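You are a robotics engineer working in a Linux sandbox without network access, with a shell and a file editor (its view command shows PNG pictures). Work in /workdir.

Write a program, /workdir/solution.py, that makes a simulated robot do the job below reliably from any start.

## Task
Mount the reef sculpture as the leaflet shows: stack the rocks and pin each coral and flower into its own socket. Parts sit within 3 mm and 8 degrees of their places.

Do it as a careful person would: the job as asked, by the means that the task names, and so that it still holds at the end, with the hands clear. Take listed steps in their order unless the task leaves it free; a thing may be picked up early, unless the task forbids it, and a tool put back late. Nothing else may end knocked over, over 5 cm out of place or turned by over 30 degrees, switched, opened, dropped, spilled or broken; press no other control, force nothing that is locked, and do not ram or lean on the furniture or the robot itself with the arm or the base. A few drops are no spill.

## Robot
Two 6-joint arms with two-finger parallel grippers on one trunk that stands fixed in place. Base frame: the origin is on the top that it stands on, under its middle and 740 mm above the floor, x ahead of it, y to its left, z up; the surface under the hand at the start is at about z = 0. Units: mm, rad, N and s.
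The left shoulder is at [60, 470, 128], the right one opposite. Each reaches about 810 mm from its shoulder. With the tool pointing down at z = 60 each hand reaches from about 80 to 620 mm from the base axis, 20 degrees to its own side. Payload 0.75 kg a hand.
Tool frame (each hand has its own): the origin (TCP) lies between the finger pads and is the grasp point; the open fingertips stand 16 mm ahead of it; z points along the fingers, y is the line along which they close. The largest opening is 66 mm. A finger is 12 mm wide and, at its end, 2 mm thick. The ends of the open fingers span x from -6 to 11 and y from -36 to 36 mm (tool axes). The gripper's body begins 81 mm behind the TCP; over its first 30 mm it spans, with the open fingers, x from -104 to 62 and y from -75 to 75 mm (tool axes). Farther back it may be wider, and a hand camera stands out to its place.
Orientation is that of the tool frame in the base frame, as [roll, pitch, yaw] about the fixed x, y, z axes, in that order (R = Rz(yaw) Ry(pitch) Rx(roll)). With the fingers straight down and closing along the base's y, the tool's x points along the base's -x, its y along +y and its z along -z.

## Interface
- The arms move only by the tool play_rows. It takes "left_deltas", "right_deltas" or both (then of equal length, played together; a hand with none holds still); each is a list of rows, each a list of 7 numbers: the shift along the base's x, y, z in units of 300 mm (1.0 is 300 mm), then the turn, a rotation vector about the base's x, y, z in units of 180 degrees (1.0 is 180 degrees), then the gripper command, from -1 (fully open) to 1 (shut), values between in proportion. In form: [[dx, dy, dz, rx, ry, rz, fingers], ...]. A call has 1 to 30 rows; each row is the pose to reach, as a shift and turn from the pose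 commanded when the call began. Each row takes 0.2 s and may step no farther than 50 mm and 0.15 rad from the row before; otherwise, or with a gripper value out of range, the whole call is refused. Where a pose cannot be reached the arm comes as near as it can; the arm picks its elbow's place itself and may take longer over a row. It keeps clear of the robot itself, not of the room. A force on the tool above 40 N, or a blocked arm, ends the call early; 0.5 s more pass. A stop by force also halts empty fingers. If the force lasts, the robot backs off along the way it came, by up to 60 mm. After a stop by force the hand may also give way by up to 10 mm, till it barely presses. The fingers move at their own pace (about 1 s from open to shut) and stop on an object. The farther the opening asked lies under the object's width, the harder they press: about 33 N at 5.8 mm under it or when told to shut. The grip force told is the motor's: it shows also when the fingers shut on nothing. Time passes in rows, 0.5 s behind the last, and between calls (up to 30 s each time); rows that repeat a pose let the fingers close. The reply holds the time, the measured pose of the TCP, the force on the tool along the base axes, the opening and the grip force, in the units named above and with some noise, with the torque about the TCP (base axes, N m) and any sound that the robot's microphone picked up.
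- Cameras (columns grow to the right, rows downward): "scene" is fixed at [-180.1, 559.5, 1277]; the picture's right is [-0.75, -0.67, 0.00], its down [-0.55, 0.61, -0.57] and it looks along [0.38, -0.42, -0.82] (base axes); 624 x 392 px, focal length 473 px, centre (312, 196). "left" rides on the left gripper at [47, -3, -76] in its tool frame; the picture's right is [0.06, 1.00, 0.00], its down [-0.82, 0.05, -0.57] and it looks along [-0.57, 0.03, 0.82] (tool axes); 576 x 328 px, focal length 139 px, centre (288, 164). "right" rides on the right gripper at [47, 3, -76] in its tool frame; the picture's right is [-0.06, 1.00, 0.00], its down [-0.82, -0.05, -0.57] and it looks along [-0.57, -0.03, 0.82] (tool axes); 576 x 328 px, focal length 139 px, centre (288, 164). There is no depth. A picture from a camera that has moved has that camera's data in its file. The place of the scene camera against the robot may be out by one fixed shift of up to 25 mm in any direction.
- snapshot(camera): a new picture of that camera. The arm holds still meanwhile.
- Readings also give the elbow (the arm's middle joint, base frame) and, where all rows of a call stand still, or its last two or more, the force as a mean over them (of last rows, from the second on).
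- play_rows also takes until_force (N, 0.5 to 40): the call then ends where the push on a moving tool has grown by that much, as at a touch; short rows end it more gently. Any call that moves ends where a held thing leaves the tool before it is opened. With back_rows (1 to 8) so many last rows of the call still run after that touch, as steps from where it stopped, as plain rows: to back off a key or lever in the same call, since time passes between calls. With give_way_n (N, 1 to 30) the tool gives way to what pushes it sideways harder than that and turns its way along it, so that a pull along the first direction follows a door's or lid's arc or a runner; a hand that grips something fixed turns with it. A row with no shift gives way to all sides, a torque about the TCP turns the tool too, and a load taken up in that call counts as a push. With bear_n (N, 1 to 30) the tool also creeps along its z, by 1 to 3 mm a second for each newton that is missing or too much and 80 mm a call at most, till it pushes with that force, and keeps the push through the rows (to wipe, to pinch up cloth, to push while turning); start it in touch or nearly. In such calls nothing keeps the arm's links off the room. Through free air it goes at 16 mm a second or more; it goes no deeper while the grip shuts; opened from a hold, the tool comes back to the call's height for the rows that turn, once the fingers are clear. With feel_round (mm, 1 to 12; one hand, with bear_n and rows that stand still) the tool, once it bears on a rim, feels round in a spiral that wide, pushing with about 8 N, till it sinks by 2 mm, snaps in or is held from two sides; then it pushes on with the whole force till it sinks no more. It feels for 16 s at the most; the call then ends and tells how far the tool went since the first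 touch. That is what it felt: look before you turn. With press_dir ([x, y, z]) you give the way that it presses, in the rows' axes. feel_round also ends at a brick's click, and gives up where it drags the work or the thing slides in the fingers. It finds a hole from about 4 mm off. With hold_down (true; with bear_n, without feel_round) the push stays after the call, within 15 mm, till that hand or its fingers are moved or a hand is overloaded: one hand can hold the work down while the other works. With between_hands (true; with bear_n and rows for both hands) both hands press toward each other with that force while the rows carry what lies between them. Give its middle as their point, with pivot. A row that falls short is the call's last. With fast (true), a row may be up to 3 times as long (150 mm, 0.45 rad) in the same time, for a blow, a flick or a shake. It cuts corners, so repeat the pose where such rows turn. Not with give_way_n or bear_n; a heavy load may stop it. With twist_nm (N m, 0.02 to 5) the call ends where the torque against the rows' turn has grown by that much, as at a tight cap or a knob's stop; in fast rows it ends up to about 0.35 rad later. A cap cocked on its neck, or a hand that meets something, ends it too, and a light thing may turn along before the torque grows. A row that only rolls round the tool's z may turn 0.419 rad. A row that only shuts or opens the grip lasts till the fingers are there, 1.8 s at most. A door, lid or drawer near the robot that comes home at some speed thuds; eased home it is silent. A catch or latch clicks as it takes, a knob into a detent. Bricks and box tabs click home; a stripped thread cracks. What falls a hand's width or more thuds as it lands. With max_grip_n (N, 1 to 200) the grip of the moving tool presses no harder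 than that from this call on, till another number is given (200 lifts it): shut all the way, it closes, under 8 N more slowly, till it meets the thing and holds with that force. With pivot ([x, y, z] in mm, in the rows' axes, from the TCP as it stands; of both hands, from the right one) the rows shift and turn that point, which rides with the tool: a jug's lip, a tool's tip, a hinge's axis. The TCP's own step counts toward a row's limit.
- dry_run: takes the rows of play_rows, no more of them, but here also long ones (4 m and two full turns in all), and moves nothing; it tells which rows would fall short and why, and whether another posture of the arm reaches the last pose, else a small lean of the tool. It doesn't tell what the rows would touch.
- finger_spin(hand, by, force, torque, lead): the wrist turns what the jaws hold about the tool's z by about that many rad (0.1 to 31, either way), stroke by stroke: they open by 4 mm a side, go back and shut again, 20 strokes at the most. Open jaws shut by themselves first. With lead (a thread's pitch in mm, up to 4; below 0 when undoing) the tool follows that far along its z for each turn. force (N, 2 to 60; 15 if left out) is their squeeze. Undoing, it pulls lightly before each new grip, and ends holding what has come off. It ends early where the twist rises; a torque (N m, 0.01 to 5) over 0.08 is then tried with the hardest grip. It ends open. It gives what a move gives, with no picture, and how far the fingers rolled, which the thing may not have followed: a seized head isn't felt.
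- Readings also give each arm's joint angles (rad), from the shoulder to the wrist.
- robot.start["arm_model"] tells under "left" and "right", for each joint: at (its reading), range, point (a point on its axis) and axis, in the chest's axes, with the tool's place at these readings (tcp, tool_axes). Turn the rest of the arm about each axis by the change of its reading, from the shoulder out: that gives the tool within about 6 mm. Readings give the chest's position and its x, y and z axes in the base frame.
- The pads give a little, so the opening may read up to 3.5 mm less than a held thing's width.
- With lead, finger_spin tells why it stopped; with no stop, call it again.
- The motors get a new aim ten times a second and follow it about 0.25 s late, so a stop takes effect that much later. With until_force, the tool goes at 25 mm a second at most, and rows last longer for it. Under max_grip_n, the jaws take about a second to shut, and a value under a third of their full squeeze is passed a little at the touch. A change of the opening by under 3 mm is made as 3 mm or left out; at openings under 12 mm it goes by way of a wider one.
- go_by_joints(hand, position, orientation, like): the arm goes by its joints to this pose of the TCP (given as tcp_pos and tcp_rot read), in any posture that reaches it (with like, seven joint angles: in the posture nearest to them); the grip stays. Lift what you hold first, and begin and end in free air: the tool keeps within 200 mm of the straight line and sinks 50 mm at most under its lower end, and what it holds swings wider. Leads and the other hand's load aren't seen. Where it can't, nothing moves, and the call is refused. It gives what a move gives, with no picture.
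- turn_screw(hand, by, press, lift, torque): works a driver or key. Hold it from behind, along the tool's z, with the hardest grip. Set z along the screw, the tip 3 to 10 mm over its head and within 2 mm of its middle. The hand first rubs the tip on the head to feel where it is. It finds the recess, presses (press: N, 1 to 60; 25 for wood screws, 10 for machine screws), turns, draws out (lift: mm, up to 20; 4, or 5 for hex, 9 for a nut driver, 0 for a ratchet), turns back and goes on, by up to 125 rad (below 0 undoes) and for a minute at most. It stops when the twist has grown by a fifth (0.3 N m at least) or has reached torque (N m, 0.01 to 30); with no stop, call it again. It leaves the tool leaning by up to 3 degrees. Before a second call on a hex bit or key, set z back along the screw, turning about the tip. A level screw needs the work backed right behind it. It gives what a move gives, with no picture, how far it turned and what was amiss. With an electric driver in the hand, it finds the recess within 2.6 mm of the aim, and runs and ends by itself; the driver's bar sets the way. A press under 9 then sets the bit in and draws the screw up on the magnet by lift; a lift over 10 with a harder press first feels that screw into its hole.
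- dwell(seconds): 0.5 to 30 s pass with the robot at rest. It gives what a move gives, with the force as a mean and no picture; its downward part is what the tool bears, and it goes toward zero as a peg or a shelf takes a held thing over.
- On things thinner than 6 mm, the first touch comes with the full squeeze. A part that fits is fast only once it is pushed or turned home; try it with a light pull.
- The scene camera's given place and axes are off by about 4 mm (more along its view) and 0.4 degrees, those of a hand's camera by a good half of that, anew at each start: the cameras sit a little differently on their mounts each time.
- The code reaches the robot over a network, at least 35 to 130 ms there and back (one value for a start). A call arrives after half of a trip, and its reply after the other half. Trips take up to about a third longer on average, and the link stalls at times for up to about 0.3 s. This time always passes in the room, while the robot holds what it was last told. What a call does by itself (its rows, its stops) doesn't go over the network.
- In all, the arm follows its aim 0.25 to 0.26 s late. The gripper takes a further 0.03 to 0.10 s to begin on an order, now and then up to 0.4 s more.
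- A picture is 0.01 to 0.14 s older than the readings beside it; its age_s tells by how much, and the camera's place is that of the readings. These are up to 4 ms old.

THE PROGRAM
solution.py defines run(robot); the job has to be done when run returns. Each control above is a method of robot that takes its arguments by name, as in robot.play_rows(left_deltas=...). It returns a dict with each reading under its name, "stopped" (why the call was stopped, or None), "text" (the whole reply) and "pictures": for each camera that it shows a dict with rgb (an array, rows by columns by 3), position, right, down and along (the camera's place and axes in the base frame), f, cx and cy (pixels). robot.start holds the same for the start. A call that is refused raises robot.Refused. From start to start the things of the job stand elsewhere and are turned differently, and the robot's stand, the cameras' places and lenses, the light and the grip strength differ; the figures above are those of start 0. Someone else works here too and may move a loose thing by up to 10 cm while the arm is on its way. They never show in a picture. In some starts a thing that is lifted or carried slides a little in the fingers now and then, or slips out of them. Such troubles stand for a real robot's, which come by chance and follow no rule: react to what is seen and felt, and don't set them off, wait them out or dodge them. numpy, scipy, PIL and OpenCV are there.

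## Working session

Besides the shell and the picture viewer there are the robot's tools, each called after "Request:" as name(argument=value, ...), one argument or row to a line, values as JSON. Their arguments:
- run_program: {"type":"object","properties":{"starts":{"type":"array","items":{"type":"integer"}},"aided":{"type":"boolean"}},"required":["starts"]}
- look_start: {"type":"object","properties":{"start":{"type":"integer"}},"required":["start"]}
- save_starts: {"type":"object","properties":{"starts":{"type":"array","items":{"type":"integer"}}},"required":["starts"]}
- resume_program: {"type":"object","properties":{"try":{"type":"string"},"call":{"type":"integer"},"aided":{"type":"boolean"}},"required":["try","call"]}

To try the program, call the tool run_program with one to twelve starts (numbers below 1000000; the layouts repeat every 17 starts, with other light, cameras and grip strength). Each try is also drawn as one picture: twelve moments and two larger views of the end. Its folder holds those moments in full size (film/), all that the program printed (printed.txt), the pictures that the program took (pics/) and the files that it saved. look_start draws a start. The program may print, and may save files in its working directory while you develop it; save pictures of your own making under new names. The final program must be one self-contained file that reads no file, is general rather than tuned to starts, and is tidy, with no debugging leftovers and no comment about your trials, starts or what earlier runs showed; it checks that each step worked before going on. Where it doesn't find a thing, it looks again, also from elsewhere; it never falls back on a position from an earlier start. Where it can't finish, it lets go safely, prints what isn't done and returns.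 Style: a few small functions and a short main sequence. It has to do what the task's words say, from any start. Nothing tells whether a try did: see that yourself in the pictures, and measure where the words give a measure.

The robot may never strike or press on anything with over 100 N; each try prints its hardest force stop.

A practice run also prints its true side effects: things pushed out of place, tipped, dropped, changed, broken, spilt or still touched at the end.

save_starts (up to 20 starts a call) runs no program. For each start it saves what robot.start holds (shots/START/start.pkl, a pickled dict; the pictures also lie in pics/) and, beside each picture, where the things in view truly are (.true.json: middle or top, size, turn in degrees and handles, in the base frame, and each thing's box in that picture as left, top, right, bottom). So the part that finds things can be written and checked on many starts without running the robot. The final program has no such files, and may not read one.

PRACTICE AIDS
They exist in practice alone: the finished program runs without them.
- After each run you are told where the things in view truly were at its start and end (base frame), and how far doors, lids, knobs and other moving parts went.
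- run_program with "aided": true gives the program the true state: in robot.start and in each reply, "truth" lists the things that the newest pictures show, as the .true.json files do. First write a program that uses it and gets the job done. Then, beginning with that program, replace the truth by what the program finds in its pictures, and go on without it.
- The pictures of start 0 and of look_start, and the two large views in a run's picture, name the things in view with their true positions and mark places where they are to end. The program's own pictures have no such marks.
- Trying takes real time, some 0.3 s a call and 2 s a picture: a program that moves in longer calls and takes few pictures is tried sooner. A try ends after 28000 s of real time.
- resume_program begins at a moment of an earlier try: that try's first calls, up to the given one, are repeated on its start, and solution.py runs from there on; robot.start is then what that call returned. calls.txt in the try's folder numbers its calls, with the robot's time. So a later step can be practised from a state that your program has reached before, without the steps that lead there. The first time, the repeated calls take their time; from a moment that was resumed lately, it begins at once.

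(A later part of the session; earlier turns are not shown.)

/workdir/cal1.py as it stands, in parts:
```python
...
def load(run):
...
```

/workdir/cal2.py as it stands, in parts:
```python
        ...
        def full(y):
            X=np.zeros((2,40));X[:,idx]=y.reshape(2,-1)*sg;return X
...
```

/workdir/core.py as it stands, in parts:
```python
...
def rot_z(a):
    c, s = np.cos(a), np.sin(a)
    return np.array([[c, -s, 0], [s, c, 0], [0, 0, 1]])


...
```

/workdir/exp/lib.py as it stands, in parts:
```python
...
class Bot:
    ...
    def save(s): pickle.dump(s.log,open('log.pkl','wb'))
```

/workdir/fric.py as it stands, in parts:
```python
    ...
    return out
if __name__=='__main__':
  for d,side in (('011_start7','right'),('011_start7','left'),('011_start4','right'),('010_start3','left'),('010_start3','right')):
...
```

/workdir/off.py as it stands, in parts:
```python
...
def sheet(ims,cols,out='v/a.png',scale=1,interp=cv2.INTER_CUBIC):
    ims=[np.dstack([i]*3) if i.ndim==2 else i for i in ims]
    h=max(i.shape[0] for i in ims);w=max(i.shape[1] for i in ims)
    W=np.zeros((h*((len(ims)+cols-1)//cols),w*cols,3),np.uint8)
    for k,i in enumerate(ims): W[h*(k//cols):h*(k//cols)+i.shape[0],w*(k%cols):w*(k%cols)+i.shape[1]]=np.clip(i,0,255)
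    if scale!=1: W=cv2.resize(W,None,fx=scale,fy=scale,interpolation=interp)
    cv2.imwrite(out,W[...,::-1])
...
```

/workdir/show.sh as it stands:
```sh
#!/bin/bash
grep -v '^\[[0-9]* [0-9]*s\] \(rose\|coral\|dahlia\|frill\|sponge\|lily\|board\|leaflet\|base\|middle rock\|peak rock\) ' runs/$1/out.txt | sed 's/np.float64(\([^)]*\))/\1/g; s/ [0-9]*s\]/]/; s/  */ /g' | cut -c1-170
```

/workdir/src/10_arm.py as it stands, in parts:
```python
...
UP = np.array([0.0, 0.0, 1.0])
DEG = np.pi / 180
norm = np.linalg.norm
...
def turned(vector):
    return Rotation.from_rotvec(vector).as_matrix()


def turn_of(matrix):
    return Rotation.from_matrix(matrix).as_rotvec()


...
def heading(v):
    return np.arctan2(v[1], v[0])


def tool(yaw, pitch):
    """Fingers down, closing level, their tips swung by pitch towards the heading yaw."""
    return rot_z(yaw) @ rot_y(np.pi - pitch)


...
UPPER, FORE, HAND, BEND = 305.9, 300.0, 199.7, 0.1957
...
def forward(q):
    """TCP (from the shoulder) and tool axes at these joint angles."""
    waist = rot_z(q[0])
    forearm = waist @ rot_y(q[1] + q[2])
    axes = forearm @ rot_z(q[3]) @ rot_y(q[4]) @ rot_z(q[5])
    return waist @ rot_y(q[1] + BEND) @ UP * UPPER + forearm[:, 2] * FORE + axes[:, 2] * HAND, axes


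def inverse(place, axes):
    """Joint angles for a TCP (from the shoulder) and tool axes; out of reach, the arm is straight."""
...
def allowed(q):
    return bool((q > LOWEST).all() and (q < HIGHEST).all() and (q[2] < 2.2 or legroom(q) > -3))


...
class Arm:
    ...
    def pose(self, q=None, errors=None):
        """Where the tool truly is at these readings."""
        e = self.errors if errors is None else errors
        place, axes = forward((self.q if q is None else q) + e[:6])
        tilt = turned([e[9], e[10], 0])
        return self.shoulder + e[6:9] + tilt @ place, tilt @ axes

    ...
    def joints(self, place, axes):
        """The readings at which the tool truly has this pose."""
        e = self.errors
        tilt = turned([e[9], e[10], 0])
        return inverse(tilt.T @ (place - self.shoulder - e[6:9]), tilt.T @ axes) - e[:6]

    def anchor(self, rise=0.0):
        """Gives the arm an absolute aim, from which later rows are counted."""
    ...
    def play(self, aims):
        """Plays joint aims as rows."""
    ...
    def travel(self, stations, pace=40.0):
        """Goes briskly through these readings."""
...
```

```bash
cd /workdir && cat off.py; ./show.sh 016_start4 | cut -c1-150 | tail -90
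```

```text
import pickle,os,time,sys
from core import *
np.set_printoptions(precision=2,suppress=True,linewidth=170)
def sheet(ims,cols,out='v/a.png',scale=1,interp=cv2.INTER_CUBIC):
    ims=[np.dstack([i]*3) if i.ndim==2 else i for i in ims]
    h=max(i.shape[0] for i in ims);w=max(i.shape[1] for i in ims)
    W=np.zeros((h*((len(ims)+cols-1)//cols),w*cols,3),np.uint8)
    for k,i in enumerate(ims): W[h*(k//cols):h*(k//cols)+i.shape[0],w*(k%cols):w*(k%cols)+i.shape[1]]=np.clip(i,0,255)
    if scale!=1: W=cv2.resize(W,None,fx=scale,fy=scale,interpolation=interp)
    cv2.imwrite(out,W[...,::-1])
class Stub: pass
def survey6(s,fresh=False):
    L=pickle.load(open(f'runs/006_start{s}/log.pkl','rb'));r=Stub();r.start=L[0][1]
    arms=[Arm(r,h) for h in ('left','right')];f=f'v/cal{s}.npy'
    if os.path.exists(f) and not fresh:
        for a,e in zip(arms,np.load(f)): a.errors=e
    V=[View(arms[e[1]=='right'],e[2]['pictures'][e[1]]) for e in L if e[0]=='snap' and e[1]!='scene']
    if not arms[0].errors.any():
        t=time.time();calibrate(arms,V);np.save(f,[a.errors for a in arms]);print('cal',s,time.time()-t)
        for a in arms: print(a.errors*np.r_[[57.3]*6,1,1,1,57.3,57.3,1,1,1,[57.3]*3])
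    truth={}
    for e in L:
        if e[0]=='snap':
            for t in e[2].get('truth') or []: truth[str(t['centre'])]=t
    return arms,V,list(truth.values())
def setgrey(arms,V):
    for a in arms:
        c=[x.sample(grid([350,-40,42],25,5)) for x in V if x.arm is a];a.grey=np.median(np.vstack([k[s] for k,s in c]),0)
NM={'pinned rose':'rose','pinned tube sponge':'sponge','pinned dahlia':'dahlia','pinned lettuce coral':'frill','pinned branch coral':'coral'}
SHIFT={0:(7.5,0,0),2:(1,-3,0),7:(0,0,0),9:(-1,0,0),14:(-1.5,-1,0),15:(-4,0,0)}
def readlog(d):
    f=open(f'runs/{d}/log.pkl','rb');L=[]
    while True:
        try: e=pickle.load(f)
        except Exception: return L
        L.append(e)
def pics(r):
    return {**r,'pictures':{k:{**p,'rgb':cv2.imdecode(p['rgb'],-1)} for k,p in (r.get('pictures') or {}).items()}}
def logviews(d,cal=None):
    L=readlog(d);r=Stub();r.start=pics(L[0][2]);arms=[Arm(r,h) for h in ('left','right')];V={}
    for a,e in zip(arms,np.load(f'runs/{d}/cal.npy') if cal is None else cal): a.errors=e
    for k,(n,kw,rep) in enumerate(L):
        if 'left_tcp_pos' in rep:
            for a in arms: a.read(rep)
        if n=='snapshot' and kw['camera']!='scene':
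            V[k]=View(arms[kw['camera']=='right'],pics(rep)['pictures'][kw['camera']]);V[k].poses=[(*a.pose(),a.width,a.q) for a in arms];V[k].truth=rep.get('truth')
    return arms,V,L
import core
def note(*a): print(*[round(float(x),2) if isinstance(x,(float,np.floating)) else x for x in a])
core.note=note
def scene6(s):
    arms,V,T=survey6(s);r=Stub();r.start=pickle.load(open(f'runs/006_start{s}/log.pkl','rb'))[0][1]
    S=Scene(r);S.arms=arms;core.calibrate=lambda a,v:0;S.locate(V);return S,V,T
def scenes(d):
    f=open(f'runs/{d}/scenes.pkl','rb');D={}
    while True:
        try: k,x=pickle.load(f);D[k]=x
        except Exception: return D
def scene_at(d,call):
    D=scenes(d);x=D[max(k for k in D if k<=call)]
    r=Stub();r.start=pics(pickle.load(open(f'runs/{d}/log.pkl','rb'))[2]);S=Scene(r)
    T=list(S.rocks)+[Part(n,p,a) for n,p,a,m in x['things'][3:]]
    for t,(n,p,a,m) in zip(T,x['things']): t.place,t.axes,t.mounted=p,a,m
    S.parts=T[3:]
    for a,v in zip(S.arms,x['arms']): vars(a).update(v);a.held=None if v['held'] is None else T[v['held']]
    S.seats=[Seat(n,S.rocks[k],p) for n,k,p,t in x['seats']]
    for s,(n,k,p,t) in zip(S.seats,x['seats']): s.thing=None if t is None else T[t]
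    for k,l in x['solids'].items():
        o=[]
        for v in l: s=Solid.__new__(Solid);vars(s).update(v);o.append(s)
        setattr(S,k,o)
    return S
def views_of(d,S,lo,hi):
    V={};keep=[(a.q,a.width) for a in S.arms];f=open(f'runs/{d}/log.pkl','rb')
    for k in range(hi+1):
        try: n,kw,rep=pickle.load(f)
        except Exception: break
        if 'left_tcp_pos' in rep:
            for a in S.arms: a.read(rep)
        if k>=lo and n=='snapshot' and kw['camera']!='scene':
            V[k]=View(S.arms[kw['camera']=='right'],pics(rep)['pictures'][kw['camera']]);V[k].truth=rep.get('truth')
    for a,(q,w) in zip(S.arms,keep): a.q,a.width=q,w
    return V
def crop(v,p,half=30,n=200):
    along=unit(p-v.eye);ac=unit(np.cross(along,UP));dn=np.cross(along,ac)
    t=np.linspace(-half,half,n);P=p+t[None,:,None]*ac+t[:,None,None]*dn
    return v.sample(P)[0]
def ovis(S,v,part,scale=4):
    """picture | shown | drawn of a part in one view"""
    os_=S.outlines([v],part)
    if not os_: return None
    o=os_[0];centre=o.eye+o.frame[:,2]*o.depth
    rgb,seen=v.sample(centre+PATCH@o.frame[:,:2].T)
    xy=np.linalg.lstsq(AROUND,o.reach,rcond=None)[0].T;ij=np.rint((xy-PATCH[0,0])/1.2).astype(int)
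    A=np.zeros((*PATCH.shape[:2],3));A[...,2]=90
    A[ij[:,0],ij[:,1]]=np.c_[o.shown,o.drawn(part.place,part.axes[:,2]),0*o.shown]*255
    t=lambda a:cv2.resize(np.ascontiguousarray(np.swapaxes(a,0,1)).astype(np.float32),None,fx=scale,fy=scale,interpolation=cv2.INTER_CUBIC)
    return np.hstack([t(rgb),t(A)])
def cached6(s):
    f=f'v/scene6_{s}.pkl'
    if not os.path.exists(f):
        S,V,T=scene6(s)
        for a in S.arms: a.robot=None
        pickle.dump((S,V,T),open(f,'wb'))
    return pickle.load(open(f,'rb'))
[1132] TROUBLE the rose is not where it was
[1232] dropped
[1232] ===== rose middle rock [-43.8 35.8 -13. ]
[1238] rose [(0.8, 180), (0.72, 58), (0.71, 58), (0.71, 58)]
[1238] examined rose True [ 145. -211.4 32.7] 180 -85
[1238] grip rose right score 0.96 pick 0.14 hold 140.0
[1240] fit rose 0.87 [ 0.4 -0.2 -0. ] [ 0. 0. -0.]
[1246] at grip [-0. 0.8 -0.1]
[1250] fit rose 0.9 [-0.7 -0.7 -4.4] [-0. 0.6 -0. ]
[1250] hold [0.9 0.4 4.4] [-0. 0.6 -0. ] 32.0
[1250] seat plan -inf None
[1250] lay 4.73 [ 120.4 -112.6 21.7] [-0.9 -0.3 -0.2]
[1259] ===== rose middle rock [-43.8 35.8 -13. ]
[1265] rose [(0.84, 58), (0.84, 58), (0.73, 90), (0.72, 90)]
[1265] examined rose True [ 131. -110.2 2.8] 58 -131
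[1265] grip rose right score 8.38 pick 7.14 hold 42.0
[1267] fit rose 0.92 [-0.7 -1.6 -1.2] [-3.1 -0. 1.9]
[1273] at grip [-0.2 -0.2 0. ]
[1277] fit rose 0.92 [-0.2 -0.2 -2.1] [-0.2 0.3 0. ]
[1277] hold [ 1. 1.7 -0.9] [ 0.2 0.3 -0.2] 31.6
[1277] seat plan 6.17 (0.17453292519943295, 0.0)
[1280] fit rose 0.78 [ 0.8 -0.1 -0.8] [ 0.1 -2.7 0. ]
[1280] hold [ 0.8 0.1 -0.8] [-0.1 -2.7 0. ] 31.6
[1280] ring True [-0.2 -1.2 -0. ]
[1284] fit rose 0.69 [-0.5 -0.3 0.8] [-0.1 -0.2 -0. ]
[1284] hold [-0.4 -0.4 0.8] [ 0. -0.2 -0. ] 31.6
[1284] ring True [ 0. -1.3 0. ]
[1289] over (0, 0) [ 0.1 -0.3 15.1]
[1291] then [ 0.3 -0.3 6.2]
[1293] in [0.3 0.1 0.4]
[1297] fit rose 0.86 [-0.4 -0.8 0.3] [-0.1 -0.1 0. ]
[1297] seated rose True [-0.4 -0.8 0.3]
[1297] ===== frill middle rock [-43.8 -35.8 -13. ]
[1303] frill [(0.68, 0), (0.61, 64), (0.59, 64), (0.59, 64)]
[1303] examined frill True [ 635.8 -425.6 3.6] 0 -130
[1303] grip frill right score 9.25 pick 7.05 hold 36.0
[1305] fit frill 0.88 [-4. -0.1 -0.1] [-0. -0. 0.]
[1314] at grip [-0.9 -0.1 -0.7]
[1318] fit frill 0.81 [ 4. -0.9 -1.5] [-0.5 -2.9 -0. ]
[1318] hold [ 3.9 1.2 -1.5] [ 0.4 -2.9 -0.3] 32.2
[1318] seat plan 7.11 (1.0471975511965976, 0.0)
[1320] fit frill 0.91 [ 1.4 -0.2 -1.2] [-0.4 -1.3 -0. ]
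[1320] hold [ 0.8 1.2 -1.2] [ 0.3 -1.3 -0.2] 32.2
[1320] ring True [-1. -0.8 -0. ]
[1324] fit frill 0.91 [ 0.7 -0.1 -0.3] [-0.3 -0.1 0. ]
[1324] hold [ 0.4 0.5 -0.3] [ 0.2 -0.1 -0.1] 32.2
[1324] ring True [-0.7 -0.6 -0. ]
[1328] over (0, 0) [ 0.4 -0.4 15.5]
[1330] then [ 1.4 -0.4 4.7]
[1332] in [1.1 1. 1.7]
[1336] fit frill 0.9 [-0.6 -0.3 -0.8] [-0. 0. 0.]
[1336] seated frill True [-0.6 -0.3 -0.8]
[1336] ===== lily peak rock [ 0. 0. -13.]
[1342] lily [(0.76, 0), (0.64, 54), (0.63, 54), (0.63, 54)]
[1342] examined lily True [ 316.5 -164. 6.9] 0 27
[1342] grip lily left score 9.54 pick 7.29 hold 36.0
[1345] fit lily 0.59 [ 0.4 1.6 -0. ] [ 0. -0. -0.]
[1351] at grip [ 0.1 -0.1 1.2]
[1355] fit lily 0.87 [ 0.8 -1.2 -2.1] [-0.8 -1.4 -0. ]
[1355] hold [-0.8 -1.2 -2.1] [ 0.6 -1.4 -0.4] 36.7
[1355] seat plan 7.18 (5.410520681182422, 0.0)
[1357] fit lily 0.88 [-0.7 -0. 0.7] [ 0.1 1.2 -0. ]
[1357] hold [-0.4 0.5 0.7] [-0.1 1.2 0.1] 36.7
[1357] ring True [-0.3 -0.9 0. ]
[1361] fit lily 0.81 [ 0.7 -0.1 -0.5] [-0.1 -1.1 0. ]
[1361] hold [ 0.4 -0.6 -0.5] [ 0. -1.1 -0.1] 36.7
[1361] ring True [-0.2 -0.7 0. ]
[1368] over (0, 0) [-1. 0. 16.]
[1370] then [ 1.3 -0.1 4.3]
[1372] in [ 1.4 0.2 -1.1]
[1381] covered 0.0 True
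[1381] covered 0.0 False
[1381] TROUBLE the lily does not sit right
[1478] dropped
[1478] ===== frill base [ 85.6 -34.3 -13. ]
[1485] examined frill True [424.9 30.8 45.3] 64 -99
[1485] TROUBLE the frill cannot be gripped where it is
[1584] dropped
[1584] dropped
[1584] dropped
[1584] ===== frill base [ 85.6 -34.3 -13. ]
[1590] frill [(0.89, 64), (0.89, 64), (0.82, 64), (0.78, 0)]
[1590] examined frill True [425. 32.2 44.3] 64 -99
[1590] TROUBLE the frill cannot be gripped where it is
[1690] dropped
[1690] dropped
[1690] ===== frill base [ 85.6 -34.3 -13. ]
[1697] examined frill True [425.2 30.2 45.3] 64 -100
[1697] TROUBLE the frill cannot be gripped where it is
Not mounted: frill, lily
```

```bash
cd /workdir && ls exp; cat > exp/hyst.py <<'EOF'

def run(robot):
    import pickle
    arms=[Arm(robot,s) for s in ('left','right')]
    out=[]
    for a in arms: a.anchor()
    for a,(x,y,z,yaw,pitch) in ((arms[0],(430,20,170,-50,36)),(arms[1],(300,-200,170,40,20))):
        q=a.joints(np.array([x,y,z],float),tool(yaw*DEG,pitch*DEG))
        a.travel([q])
        base=a.aim.copy()
        for j,amp,step in ((1,0.04,0.0025),(2,0.03,0.002),(0,0.016,0.0015)):
            n=int(amp/step)
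            for k in [*range(n),*range(n,-n,-1),*range(-n,1)]:
                aim=base.copy();aim[j]+=k*step
                a.play([aim]*2)
                out.append(np.r_[a.sign,j,aim,a.q])
        # vertical descent in small steps
        p,ax=forward(base)
        for k in [*range(0,30),*range(30,0,-1)]:
            aim=inverse(p-k*UP,ax);a.play([aim]*2);out.append(np.r_[a.sign,9,aim,a.q])
        a.travel([a.joints(np.array([300,470*a.sign,260.]),tool(0,0))])
    np.save('hyst.npy',out)
EOF
cat src/10_arm.py src/20_view.py exp/hyst.py | grep -v '#D$' > solution.py
```

```text
e2.py
e3.py
e4.py
e6.py
e7.py
e8.py
e9.py
lib.py
lib2.py
wrap.py
```

Request:
run_program(
  starts=[3,4],
  aided=true,
)

```text
start 3: the program ran to its end; ended at 487 s after 460 calls; force stops 0; side effects: none; picture: runs/017_start3/film.png
truly, at the start (base frame, mm): reef base middle [350.0, 60.0, 27.0], turned -90.0 degrees; middle rock middle [445.0, 350.0, 46.0], turned -84.0 degrees; peak rock middle [245.0, 285.0, 39.0], turned -90.0 degrees; pinned rose middle [70.0, -265.0, 17.0], turned 145.0 degrees; pinned tube sponge middle [245.0, 435.0, 32.0], turned 51.0 degrees; pinned dahlia middle [395.0, -240.0, 26.0], turned 114.0 degrees; pinned branch coral middle [372.0, 493.0, 20.0], turned -8.0 degrees; pinned lettuce coral middle [490.0, -373.0, 20.0], turned -129.0 degrees; pinned rose middle [529.0, -194.0, 17.0], turned 97.0 degrees; pinned tube sponge middle [395.0, -165.0, 32.0], turned 67.0 degrees; pinned dahlia middle [325.0, 285.0, 26.0], turned 4.0 degrees; pinned lettuce coral middle [245.0, 360.0, 27.0], turned 98.0 degrees; pinned branch coral middle [478.0, -443.0, 20.0], turned 107.0 degrees; pinned lettuce coral middle [320.0,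 -315.0, 27.0], turned 20.0 degrees; pinned rose middle [189.0, -247.0, 17.0], turned -55.0 degrees; pinned branch coral middle [302.0, 587.0, 20.0], turned -41.0 degrees
truly, at the end (base frame, mm): reef base middle [350.0, 60.0, 27.0], turned -90.0 degrees; middle rock middle [445.0, 350.0, 46.0], turned -84.0 degrees; peak rock middle [245.0, 285.0, 39.0], turned -90.0 degrees; pinned rose middle [70.0, -265.0, 17.0], turned 145.0 degrees; pinned tube sponge middle [245.0, 435.0, 32.0], turned 51.0 degrees; pinned dahlia middle [395.0, -240.0, 26.0], turned 114.0 degrees; pinned branch coral middle [372.0, 493.0, 20.0], turned -8.0 degrees; pinned lettuce coral middle [490.0, -373.0, 20.0], turned -129.0 degrees; pinned rose middle [529.0, -194.0, 17.0], turned 97.0 degrees; pinned tube sponge middle [395.0, -165.0, 32.0], turned 67.0 degrees; pinned dahlia middle [325.0, 285.0, 26.0], turned 4.0 degrees; pinned lettuce coral middle [245.0, 360.0, 27.0], turned 98.0 degrees; pinned branch coral middle [478.0, -443.0, 20.0], turned 107.0 degrees; pinned lettuce coral middle [320.0, -315.0, 27.0], turned 20.0 degrees; pinned rose middle [189.0, -247.0, 17.0], turned -55.0 degrees; pinned branch coral middle [302.0, 587.0, 20.0], turned -41.0 degrees

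start 4: the program ran to its end; ended at 474 s after 460 calls; force stops 0; side effects: none; picture: runs/017_start4/film.png
truly, at the start (base frame, mm): reef base middle [350.0, 60.0, 27.0], turned -90.0 degrees; middle rock middle [445.0, 350.0, 46.0], turned -84.0 degrees; peak rock middle [245.0, 285.0, 39.0], turned -90.0 degrees; pinned rose middle [245.0, -315.0, 24.0], turned -121.0 degrees; pinned tube sponge middle [161.0, 382.0, 25.0], turned 33.0 degrees; pinned dahlia middle [406.0, -453.0, 19.0], turned -152.0 degrees; pinned branch coral middle [485.0, 506.0, 20.0], turned -7.0 degrees; pinned lettuce coral middle [641.0, -427.0, 20.0], turned -154.0 degrees; pinned rose middle [91.0, -340.0, 17.0], turned 165.0 degrees; pinned tube sponge middle [395.0, -165.0, 32.0], turned 67.0 degrees; pinned dahlia middle [297.0, 546.0, 19.0], turned 63.0 degrees; pinned lettuce coral middle [245.0, 360.0, 27.0], turned 98.0 degrees; pinned branch coral middle [504.0, -77.0, 20.0], turned -89.0 degrees; pinned lettuce coral middle [320.0, -315.0, 27.0], turned 20.0 degrees; pinned rose middle [98.0, -277.0, 17.0], turned -136.0 degrees; pinned branch coral middle [502.0, 181.0, 20.0], turned 143.0 degrees
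truly, at the end (base frame, mm): reef base middle [350.0, 60.0, 27.0], turned -90.0 degrees; middle rock middle [445.0, 350.0, 46.0], turned -84.0 degrees; peak rock middle [245.0, 285.0, 39.0], turned -90.0 degrees; pinned rose middle [245.0, -315.0, 24.0], turned -121.0 degrees; pinned tube sponge middle [161.0, 382.0, 25.0], turned 33.0 degrees; pinned dahlia middle [406.0, -453.0, 19.0], turned -152.0 degrees; pinned branch coral middle [485.0, 506.0, 20.0], turned -7.0 degrees; pinned lettuce coral middle [641.0, -427.0, 20.0], turned -154.0 degrees; pinned rose middle [91.0, -340.0, 17.0], turned 165.0 degrees; pinned tube sponge middle [395.0, -165.0, 32.0], turned 67.0 degrees; pinned dahlia middle [297.0, 546.0, 19.0], turned 63.0 degrees; pinned lettuce coral middle [245.0, 360.0, 27.0], turned 98.0 degrees; pinned branch coral middle [504.0, -77.0, 20.0], turned -89.0 degrees; pinned lettuce coral middle [320.0, -315.0, 27.0], turned 20.0 degrees; pinned rose middle [98.0, -277.0, 17.0], turned -136.0 degrees; pinned branch coral middle [502.0, 181.0, 20.0], turned 143.0 degrees
```

```bash
cd /workdir && export OMP_NUM_THREADS=1 OPENBLAS_NUM_THREADS=1; cat > hy.py <<'EOF'
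from off import *
def plot(xs,ys,w=420,h=260,title=''):
    im=np.full((h,w,3),255,np.uint8)
    x0,x1=min(x.min() for x in xs),max(x.max() for x in xs);y0,y1=min(y.min() for y in ys),max(y.max() for y in ys)
    for k,(x,y) in enumerate(zip(xs,ys)):
        P=np.c_[(x-x0)/(x1-x0+1e-9)*(w-20)+10,h-10-(y-y0)/(y1-y0+1e-9)*(h-35)].astype(np.int32)
        c=[(200,0,0),(0,0,200),(0,150,0),(150,0,150)][k%4]
        cv2.polylines(im,[P],False,c,1)
        for p in P: cv2.circle(im,tuple(map(int,p)),2,c,-1)
    cv2.putText(im,f'{title} x {x0:.0f}..{x1:.0f} y {y0:.1f}..{y1:.1f}',(5,14),0,0.42,(0,0,0),1)
    return im
if __name__=='__main__':
  ims=[]
  for s in (3,4):
    H=np.load(f'runs/017_start{s}/hyst.npy')
    for sg in (1,-1):
        for j in (1,2,0):
            R=H[(H[:,0]==sg)&(H[:,1]==j)];aim,q=R[:,2:8],R[:,8:14]
            ims.append(plot([(aim[:,j]-aim[0,j])*1e3],[(q[:,j]-aim[0,j])*1e3],title=f's{s} {sg} j{j}'))
  sheet(ims,3)
EOF
python hy.py
```

```text
(no output)
```

View /workdir/v/a.png

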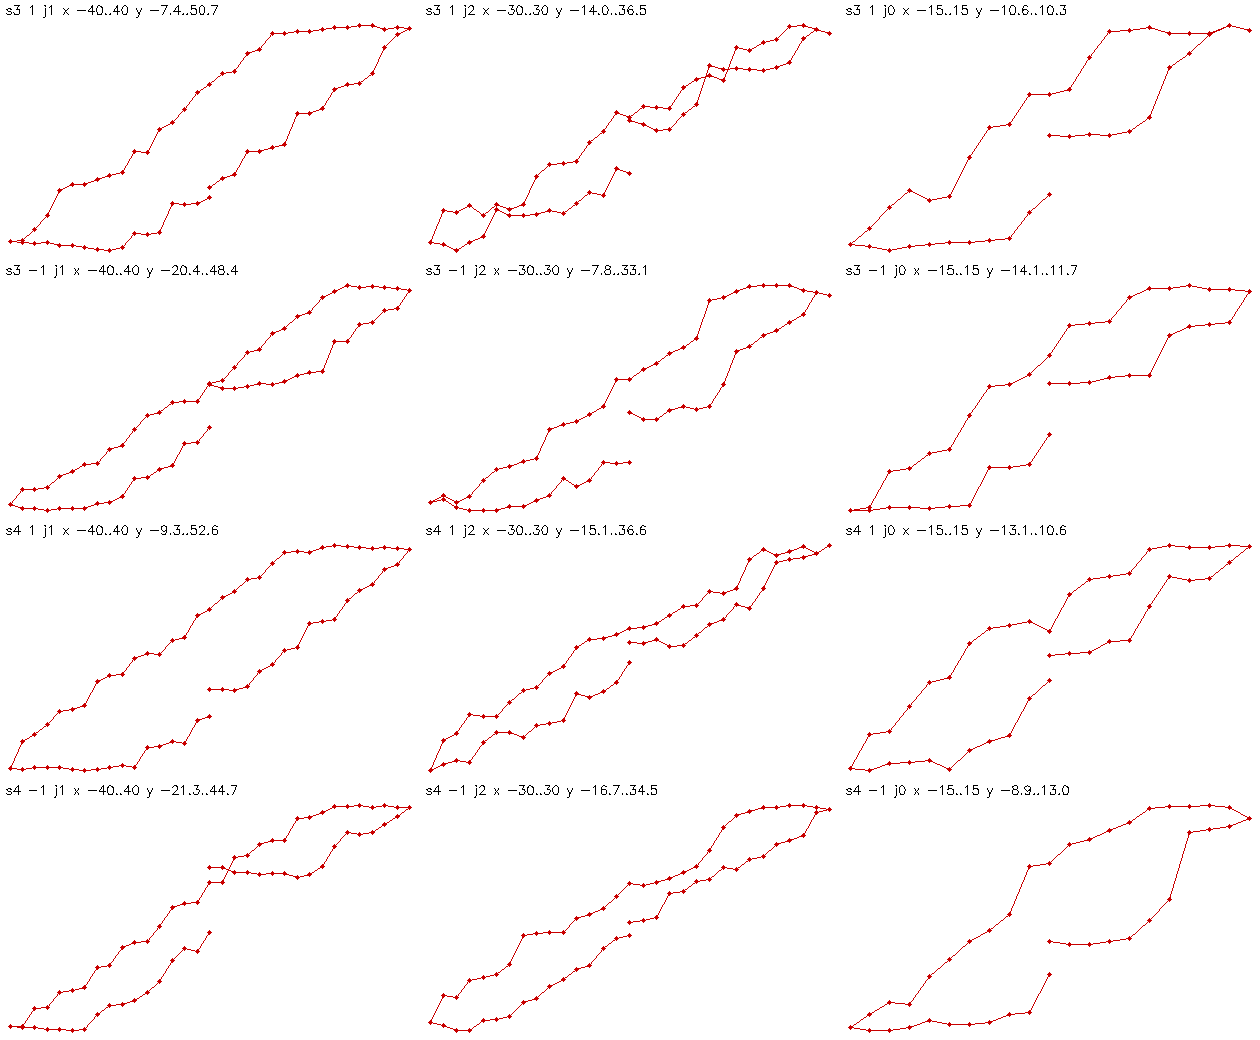

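```bash
cd /workdir && export OMP_NUM_THREADS=1 OPENBLAS_NUM_THREADS=1; cat > hy2.py <<'EOF'
from hy import *
ims=[]
for s in (3,4):
    H=np.load(f'runs/017_start{s}/hyst.npy')
    for sg in (1,-1):
        R=H[(H[:,0]==sg)];aim,q=R[:,2:8],R[:,8:14];t=np.arange(len(R))
        ims.append(plot([t]*3,[(aim[:,j]-q[:,j])*1e3 for j in (0,1,2)],w=800,title=f's{s} {sg} aim-q j0 red j1 blue j2 green'))
        R=R[R[:,1]==9];P=np.array([forward(x)[0] for x in R[:,8:14]]);A=np.array([forward(x)[0] for x in R[:,2:8]]);P=(P-A[0])@rot_z(R[0,2]);t=np.arange(len(R))
        ims.append(plot([t]*4,[P[:,0],P[:,1],P[:,2],A[:,2]-A[0,2]],w=800,title='radial, tangential, z, aim z'))
sheet(ims,2)
EOF
python hy2.py
```

```text
(no output)
```

View /workdir/v/a.png

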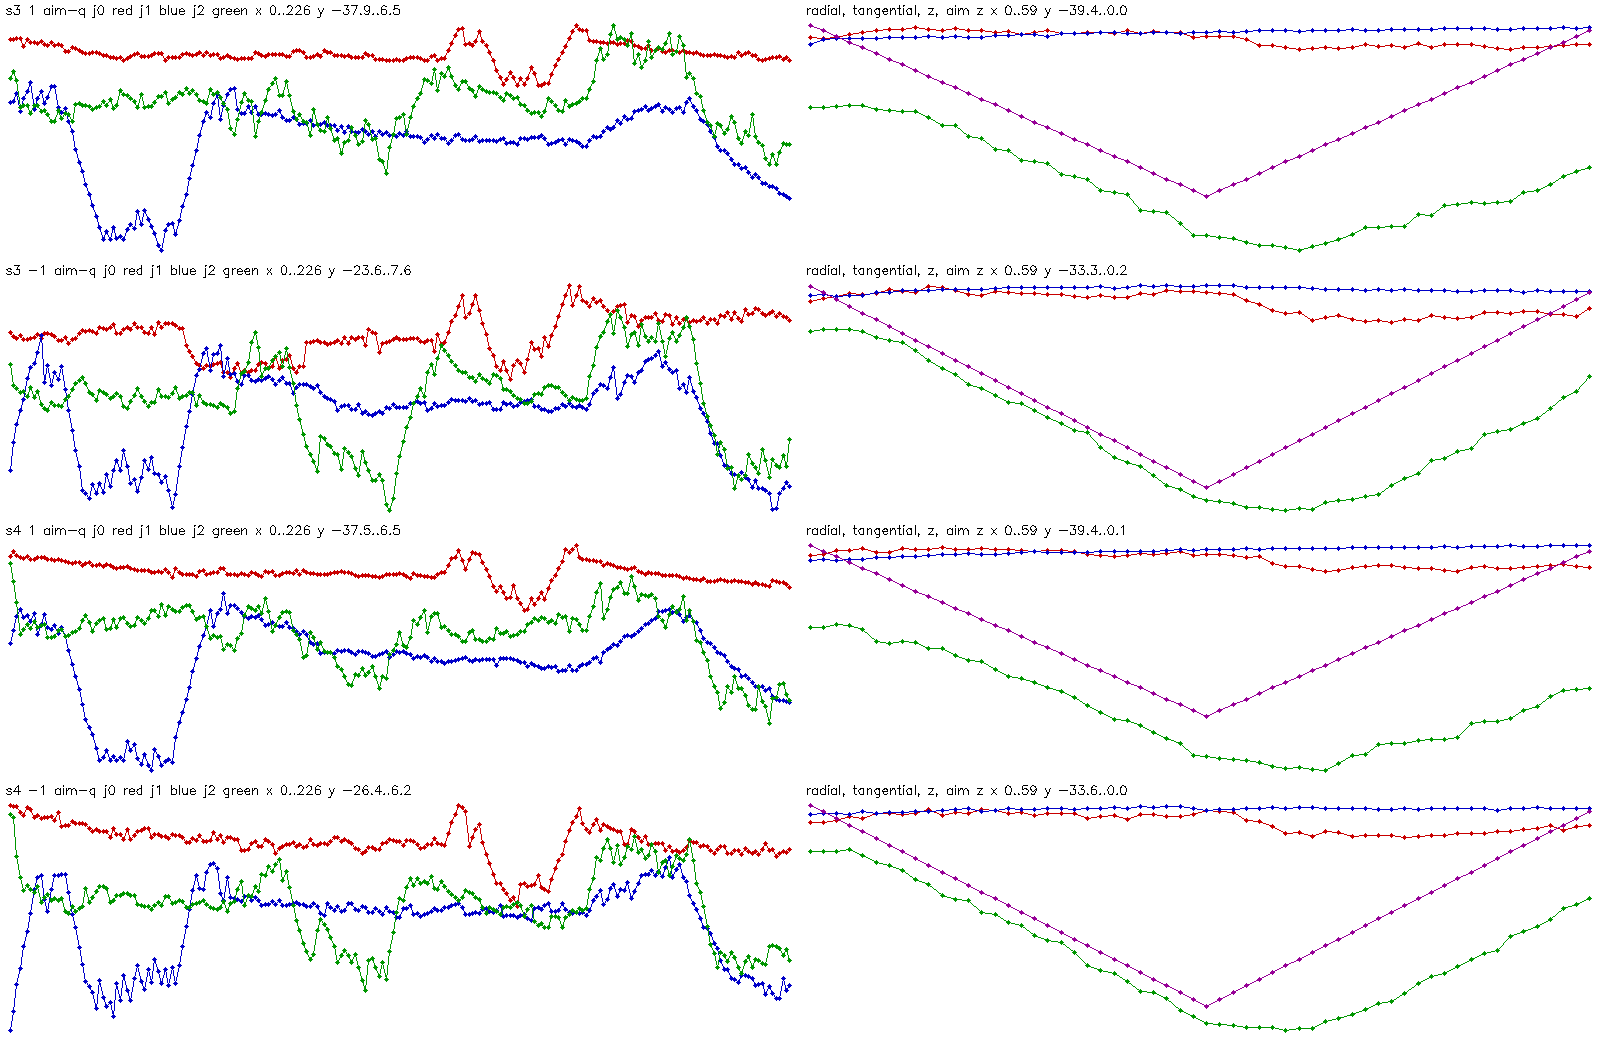

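```bash
cd /workdir && cat > exp/bench.py <<'EOF'

def friction(q):
    r=norm(forward(q)[0][:2])
    return np.array([3.5,0.021*r,6.5,1,1.2,3])/1000
def droop2(q):
    r=norm(forward(q)[0][:2])
    return np.array([0,-3.7e-5*r,-0.01,-0.007*np.sin(q[3])*0,0,0])
def creep2(a,place,axes,pace=4.0):
    start,goal=a.q,a.joints(place,axes)
    lead=droop2(goal)+np.tanh((goal-start)/0.004)*friction(goal)
    steps=np.linspace(start,goal,int(norm(place-a.pose()[0])/pace)+2)+lead
    a.play([*steps[1:],steps[-1]])
def nudge(a,shift,lean):
    p,r=forward(a.aim)
    a.play([inverse(p+shift*k,turned(lean*k)@r) for k in (0.5,1,1)])
def run(robot):
    arms=[Arm(robot,s) for s in ('left','right')]
    out=[];rng=np.random.default_rng(int(abs(robot.start['left_tcp_pos'][0])*10))
    for a in arms: a.anchor()
    def rec(a,i,tag,place,axes):
        p,r=a.pose();out.append(np.r_[a.sign,i,tag,(p-place)@rot_z(a.q[0]),turn_of(r@axes.T),a.q,a.aim,norm(forward(a.q)[0][:2]),a.F])
    for a in arms:
        rd=a.read
        def read(reply,a=a,rd=rd):
            a.F=reply[a.side+'_ft_force'][2];return rd(reply)
        a.read=read
        for i in range(16):
            while True:
                place=np.array([rng.uniform(230,470),rng.uniform(-120,330)*a.sign,125.]);axes=tool(heading(place-a.shoulder)+rng.uniform(-1,1),rng.uniform(10,50)*DEG)
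                q=a.joints(place,axes);h=a.joints(place+35*UP,axes)
                if allowed(q) and allowed(h) and h[2]>0.5 and abs(q[3])<1.2 and q[4]>0.5: break
            a.travel([a.joints(place+35*UP,axes)]);rec(a,i,0,place,axes)
            creep2(a,place+20*UP,axes);rec(a,i,1,place,axes)
            for k in range(8):
                p,r=a.pose();miss=place-p
                if miss[2]>-0.7 and norm(miss[:2])<0.5: break
                side=miss*[1,1,0]
                nudge(a,side+np.clip(miss[2],-5,0)*UP,np.cross(r[:,2],side)/HAND);rec(a,i,2,place,axes)
            for k in range(3):
                nudge(a,-4*UP,0*UP);rec(a,i,3,place,axes)
            creep2(a,place+20*UP,axes);rec(a,i,4,place,axes)
        a.travel([a.joints(np.array([300,470*a.sign,260.]),tool(0,0))])
    np.save('bench.npy',out)
EOF
cat src/10_arm.py src/20_view.py exp/bench.py | grep -v '#D$' > solution.py
```

```text
(no output)
```

Request:
run_program(
  starts=[3,5],
  aided=true,
)

```text
start 3: the program ran to its end; ended at 601 s after 408 calls; force stops 0; side effects: none; picture: runs/018_start3/film.png
truly, at the start (base frame, mm): reef base middle [350.0, 60.0, 27.0], turned -90.0 degrees; middle rock middle [445.0, 350.0, 46.0], turned -84.0 degrees; peak rock middle [245.0, 285.0, 39.0], turned -90.0 degrees; pinned rose middle [70.0, -265.0, 17.0], turned 145.0 degrees; pinned tube sponge middle [245.0, 435.0, 32.0], turned 51.0 degrees; pinned dahlia middle [395.0, -240.0, 26.0], turned 114.0 degrees; pinned branch coral middle [372.0, 493.0, 20.0], turned -8.0 degrees; pinned lettuce coral middle [490.0, -373.0, 20.0], turned -129.0 degrees; pinned rose middle [529.0, -194.0, 17.0], turned 97.0 degrees; pinned tube sponge middle [395.0, -165.0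, 32.0], turned 67.0 degrees; pinned dahlia middle [325.0, 285.0, 26.0], turned 4.0 degrees; pinned lettuce coral middle [245.0, 360.0, 27.0], turned 98.0 degrees; pinned branch coral middle [478.0, -443.0, 20.0], turned 107.0 degrees; pinned lettuce coral middle [320.0, -315.0, 27.0], turned 20.0 degrees; pinned rose middle [189.0, -247.0, 17.0], turned -55.0 degrees; pinned branch coral middle [302.0, 587.0, 20.0], turned -41.0 degrees
truly, at the end (base frame, mm): reef base middle [350.0, 60.0, 27.0], turned -90.0 degrees; middle rock middle [445.0, 350.0, 46.0], turned -84.0 degrees; peak rock middle [245.0, 285.0, 39.0], turned -90.0 degrees; pinned rose middle [70.0, -265.0, 17.0], turned 145.0 degrees; pinned tube sponge middle [245.0, 435.0, 32.0], turned 51.0 degrees; pinned dahlia middle [395.0, -240.0, 26.0], turned 114.0 degrees; pinned branch coral middle [372.0, 493.0, 20.0], turned -8.0 degrees; pinned lettuce coral middle [490.0, -373.0, 20.0], turned -129.0 degrees; pinned rose middle [529.0, -194.0, 17.0], turned 97.0 degrees; pinned tube sponge middle [395.0, -165.0, 32.0], turned 67.0 degrees; pinned dahlia middle [325.0, 285.0, 26.0], turned 4.0 degrees; pinned lettuce coral middle [245.0, 360.0, 27.0], turned 98.0 degrees; pinned branch coral middle [478.0, -443.0, 20.0], turned 107.0 degrees; pinned lettuce coral middle [320.0, -315.0, 27.0], turned 20.0 degrees; pinned rose middle [189.0, -247.0, 17.0], turned -55.0 degrees; pinned branch coral middle [302.0, 587.0, 20.0], turned -41.0 degrees

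start 5: the program ran to its end; ended at 569 s after 412 calls; force stops 0; side effects: none; picture: runs/018_start5/film.png
truly, at the start (base frame, mm): reef base middle [350.0, 60.0, 27.0], turned -90.0 degrees; middle rock middle [445.0, 350.0, 46.0], turned -84.0 degrees; peak rock middle [245.0, 285.0, 39.0], turned -90.0 degrees; pinned rose middle [208.0, -409.0, 17.0], turned -102.0 degrees; pinned tube sponge middle [245.0, 435.0, 32.0], turned 51.0 degrees; pinned dahlia middle [438.0, -432.0, 19.0], turned -156.0 degrees; pinned branch coral middle [350.0, 545.0, 20.0], turned 177.0 degrees; pinned lettuce coral middle [470.0, -315.0, 27.0], turned -58.0 degrees; pinned rose middle [320.0, -240.0, 24.0], turned -27.0 degrees; pinned tube sponge middle [633.0, -347.0, 25.0], turned 4.0 degrees; pinned dahlia middle [325.0, 285.0, 26.0], turned 4.0 degrees; pinned lettuce coral middle [245.0, 360.0, 27.0], turned 98.0 degrees; pinned branch coral middle [356.0, -419.0, 20.0], turned 170.0 degrees; pinned lettuce coral middle [615.0, -233.0, 20.0], turned 125.0 degrees; pinned rose middle [101.0, -308.0, 17.0], turned -141.0 degrees; pinned branch coral middle [187.0, 524.0, 20.0], turned -138.0 degrees
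truly, at the end (base frame, mm): reef base middle [350.0, 60.0, 27.0], turned -90.0 degrees; middle rock middle [445.0, 350.0, 46.0], turned -84.0 degrees; peak rock middle [245.0, 285.0, 39.0], turned -90.0 degrees; pinned rose middle [208.0, -409.0, 17.0], turned -102.0 degrees; pinned tube sponge middle [245.0, 435.0, 32.0], turned 51.0 degrees; pinned dahlia middle [438.0, -432.0, 19.0], turned -156.0 degrees; pinned branch coral middle [350.0, 545.0, 20.0], turned 177.0 degrees; pinned lettuce coral middle [470.0, -315.0, 27.0], turned -58.0 degrees; pinned rose middle [320.0, -240.0, 24.0], turned -27.0 degrees; pinned tube sponge middle [633.0, -347.0, 25.0], turned 4.0 degrees; pinned dahlia middle [325.0, 285.0, 26.0], turned 4.0 degrees; pinned lettuce coral middle [245.0, 360.0, 27.0], turned 98.0 degrees; pinned branch coral middle [356.0, -419.0, 20.0], turned 170.0 degrees; pinned lettuce coral middle [615.0, -233.0, 20.0], turned 125.0 degrees; pinned rose middle [101.0, -308.0, 17.0], turned -141.0 degrees; pinned branch coral middle [187.0, 524.0, 20.0], turned -138.0 degrees
```

```bash
cd /workdir && export OMP_NUM_THREADS=1 OPENBLAS_NUM_THREADS=1; cat > be.py <<'EOF'
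from off import *
np.set_printoptions(precision=1)
B=[]
for d in sys.argv[1:]:
    H=np.load(f'runs/{d}/bench.npy')
    for sg in (1,-1):
        for i in np.unique(H[:,1]):
            R=H[(H[:,0]==sg)&(H[:,1]==i)];B.append(R)
B.sort(key=lambda R:R[0,21])
for R in B[::2]:
    t=lambda k:R[R[:,2]==k]
    print(f'r{R[0,21]:4.0f} hov',t(0)[0,3:6]-[0,0,35],'creep',t(1)[0,3:6]-[0,0,20],'n',len(t(2)),'lat',np.round(norm(t(2)[:,3:5],axis=1),1),'z',t(2)[-1,5].round(1),'lean',(norm(t(2)[-1,6:9])/DEG).round(1),'free',t(3)[-1,3:6]-t(2)[-1,3:6]+[0,0,12],'up',t(4)[0,3:6]-[0,0,20])
for nm,f in (('hover',lambda t:t(0)[0,3:6]-[0,0,35]),('creep',lambda t:t(1)[0,3:6]-[0,0,20]),('sink',lambda t:t(2)[-1,3:6]),('free',lambda t:t(3)[-1,3:6]-t(2)[-1,3:6]+[0,0,12]),('up',lambda t:t(4)[0,3:6]-[0,0,20])):
    X=np.array([f(lambda k:R[R[:,2]==k]) for R in B]);print(nm,X.mean(0),X.std(0),abs(X).max(0))
EOF
python be.py 018_start3 018_start5
```

```text
r 229 hov [0.9 1.4 1.9] creep [-0.6  1.3  0.5] n 4 lat [0.6 0.8 0.5 0.3] z 0.2 lean 0.3 free [ 0.1 -0.1  1.7] up [-1.5  0.6 -1.2]
r 262 hov [0.6 1.6 3.4] creep [-0.9  0.5  0.6] n 8 lat [0.2 0.5 0.5 0.7 0.6 0.7 1.5 0.1] z -2.1 lean 0.5 free [ 0.  -0.1  1.7] up [-1.9 -0.  -0.2]
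r 267 hov [ 2.4 -0.8  2.5] creep [0.2 1.  0.8] n 8 lat [0.5 0.3 0.6 1.  0.6 0.6 0.9 1.5] z -2.4 lean 0.3 free [ 0.2 -0.1  2. ] up [-1.8  0.6 -1.4]
r 327 hov [ 0.5  0.1 -0. ] creep [-0.5  0.7  0.9] n 5 lat [0.3 1.7 0.4 0.1 0.5] z 0.5 lean 0.4 free [-0.5  0.4 -0.3] up [-0.6 -0.7  0.5]
r 329 hov [ 2.   1.6 -2.5] creep [-0.   1.5  0.1] n 7 lat [0.6 0.7 1.5 0.5 0.9 1.6 0.5] z -1.2 lean 0.8 free [-1.1  1.9  1.6] up [-0.8  1.6  0.9]
r 339 hov [-4.6  0.8 -1.4] creep [-0.2  0.3  1.4] n 4 lat [0.4 0.3 0.6 0.4] z 0.6 lean 0.5 free [-0.7 -0.2  0.3] up [-1.   0.1 -0.3]
r 345 hov [-2.8  0.8 -4.9] creep [-0.5  0.6  0.8] n 5 lat [0.4 0.8 0.5 0.6 0.5] z -0.2 lean 0.1 free [-0.5  0.2  0.1] up [-0.5 -0.3 -0.4]
r 354 hov [ 0.6 -0.1 -0.4] creep [0.1 1.  0.6] n 8 lat [1.2 1.5 0.2 0.5 0.7 0.8 1.3 1.1] z -1.4 lean 0.3 free [-0.5 -0.6  2.2] up [-1.2 -0.3  0. ]
r 357 hov [-5.8  1.6 -0.1] creep [-0.9  0.6  0.9] n 5 lat [0.8 1.2 0.5 0.4 0.4] z 0.0 lean 0.3 free [-1.3  0.1  0.4] up [-0.4  0.5  0.9]
r 364 hov [ 2.1 -2.4 -0.3] creep [ 0.5 -1.2  2.4] n 8 lat [0.4 0.7 0.5 0.7 1.1 0.8 0.7 1.4] z -3.3 lean 0.4 free [-0.2  0.1  2.7] up [-1.3 -0.2 -0.3]
r 371 hov [ 1.   0.8 -1.2] creep [-0.7  0.4 -0.4] n 8 lat [0.1 0.5 0.2 0.6 0.8 0.9 0.6 0.6] z -2.0 lean 0.5 free [2.3 0.8 2.9] up [-1.  -0.2  0.2]
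r 378 hov [1.  2.1 0.4] creep [-0.1  2.5  2.4] n 5 lat [1.  0.8 0.5 0.5 0.4] z 0.1 lean 0.6 free [ 0.6  0.2 -0.4] up [-0.8  1.7 -0.9]
r 392 hov [-1.   0.2  0.1] creep [0.4 0.9 1. ] n 6 lat [0.6 1.2 1.4 1.1 1.4 0.4] z -0.8 lean 0.5 free [ 1.6 -0.2  1.7] up [-0.3  0.2 -0.9]
r 413 hov [-4.4  3.3 -1.4] creep [-0.3  1.6  1.7] n 8 lat [0.7 1.4 0.6 0.9 1.4 0.9 1.2 1.5] z -2.1 lean 0.5 free [1.4 0.1 2.1] up [-0.6 -1.1 -0.4]
r 418 hov [-2.1 -0.9 -2.8] creep [ 0.7 -0.4  1.2] n 8 lat [0.5 2.2 1.4 1.4 1.6 0.6 0.5 1.2] z -3.5 lean 0.3 free [1.  0.4 2.6] up [-1.8  0.8  0.6]
r 425 hov [-3.6  2.   1.2] creep [-0.3  0.8  1.1] n 8 lat [0.7 1.3 0.7 1.1 1.1 1.2 1.4 1.1] z -2.1 lean 0.2 free [ 0.8 -0.4  2.4] up [-0.2  0.9 -1.2]
r 435 hov [-1.8  0.7 -1.8] creep [ 0.6  0.6 -0.4] n 7 lat [0.6 0.4 0.8 1.  1.  1.3 0.3] z -3.4 lean 0.4 free [ 0.3 -0.2  3. ] up [-0.8 -0.4 -1.4]
r 444 hov [ 1.8 -1.5 -2.1] creep [ 0.7 -0.5  2. ] n 8 lat [0.6 1.2 0.  0.5 0.8 0.9 1.3 0.2] z -1.7 lean 0.3 free [-0.5 -0.3  1.8] up [-1.5  1.1 -0.5]
r 453 hov [-3.2 -1.9  2.4] creep [-0.9 -0.9 -0.1] n 7 lat [0.6 0.6 0.7 0.7 0.6 0.7 0.3] z -2.5 lean 0.5 free [ 0.6 -0.1  3.2] up [-0.7  0.4 -0.9]
r 459 hov [-5.4  0.8 -0.1] creep [-0.   1.1  1.4] n 8 lat [0.4 1.6 0.8 0.4 0.7 0.8 1.  0.9] z -1.7 lean 0.3 free [-0.1  0.3  2. ] up [-1.8  0.6 -0.4]
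r 461 hov [ 3.4 -2.5 -3.2] creep [ 1.  -2.6  0.8] n 6 lat [1.5 1.1 0.1 1.3 1.2 0.5] z -1.2 lean 0.7 free [-0.7  1.4  2. ] up [-1.4  0.4 -2.2]
r 486 hov [-2.4 -0.5 -0.9] creep [-0.4  0.5  1.8] n 5 lat [0.7 0.8 1.  0.7 0.5] z -0.0 lean 0.4 free [ 0.3  0.2 -0.4] up [-0.9  0.2 -1.5]
r 495 hov [-2.7  3.4  1. ] creep [-0.2  0.8  0.6] n 5 lat [1.4 1.  0.3 1.4 0.5] z -1.1 lean 0.3 free [ 0.5 -0.1  2. ] up [-0.2 -0.3 -2.7]
r 502 hov [-3.1  0.4  0.2] creep [0.2 0.3 1.3] n 6 lat [0.2 1.1 0.3 0.8 1.1 0.4] z -2.0 lean 0.5 free [-0.9 -0.1  0.9] up [-1.8  0.1 -1.2]
r 512 hov [-3.4  3.5 -0.8] creep [-0.1  1.9  0.3] n 8 lat [0.5 0.6 0.7 0.8 0.9 0.9 2.  1.2] z -4.3 lean 0.2 free [ 3.6 -0.4  3.1] up [-2.2 -0.1 -1.4]
r 526 hov [-0.1  0.1 -5.3] creep [-0.6 -0.4  0.8] n 7 lat [0.3 0.5 0.4 1.  0.7 0.8 0.5] z -0.6 lean 0.2 free [0.4 0.5 1.6] up [-0.6 -0.3 -1.4]
r 542 hov [-3.2  0.7  0.4] creep [-0.5  0.7 -0.6] n 8 lat [0.8 0.8 1.1 1.1 0.8 0.8 0.8 0.8] z -2.7 lean 0.3 free [ 0.2 -0.6  2.4] up [-1.  -1.2 -3.4]
r 547 hov [-3.3 -2.   2.5] creep [-0.9 -0.6  1.5] n 8 lat [0.7 1.5 0.8 0.7 0.7 0.8 1.3 0.6] z -3.3 lean 0.3 free [2.8 0.2 5.7] up [-0.9  1.2 -0.8]
r 579 hov [-1.8  2.4  0.9] creep [0.4 2.4 1.3] n 5 lat [0.5 0.6 1.  0.2 0.4] z -0.9 lean 0.5 free [-0.   0.1 -0.1] up [-0.6  0.  -2.5]
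r 598 hov [-2.3  1.5  0.8] creep [0.1 2.2 0.6] n 8 lat [0.7 0.9 0.4 0.8 0.7 0.8 0.6 1.5] z -4.9 lean 0.3 free [ 0.7 -0.1  4.1] up [-1.   0.  -2.7]
r 617 hov [ -1.2   1.4 -13.1] creep [ 1.   1.3 -0.2] n 7 lat [0.3 0.6 0.9 0.  0.8 1.2 0.3] z -1.8 lean 0.7 free [0.3 0.2 5.8] up [-0.1  0.2 -2.5]
r 629 hov [-0.1  2.2  2.3] creep [ 0.9  2.5 -2. ] n 8 lat [0.4 1.  1.4 0.8 0.7 1.  1.2 1.5] z -2.1 lean 0.4 free [1.5 0.3 6.8] up [-0.6  0.5 -1. ]
hover [-0.8  0.5 -0.3] [2.5 1.6 2.8] [ 5.8  5.6 13.1]
creep [-0.1  0.5  0.8] [0.6 1.1 1.1] [1.1 2.8 3.6]
sink [-0.   0.  -1.6] [0.5 0.5 1.3] [1.5 1.5 5.3]
free [0.5 0.1 1.9] [1.  0.6 1.6] [3.6 2.4 6.8]
up [-1.   0.3 -0.9] [0.7 0.7 1.7] [2.2 1.7 9.3]
```

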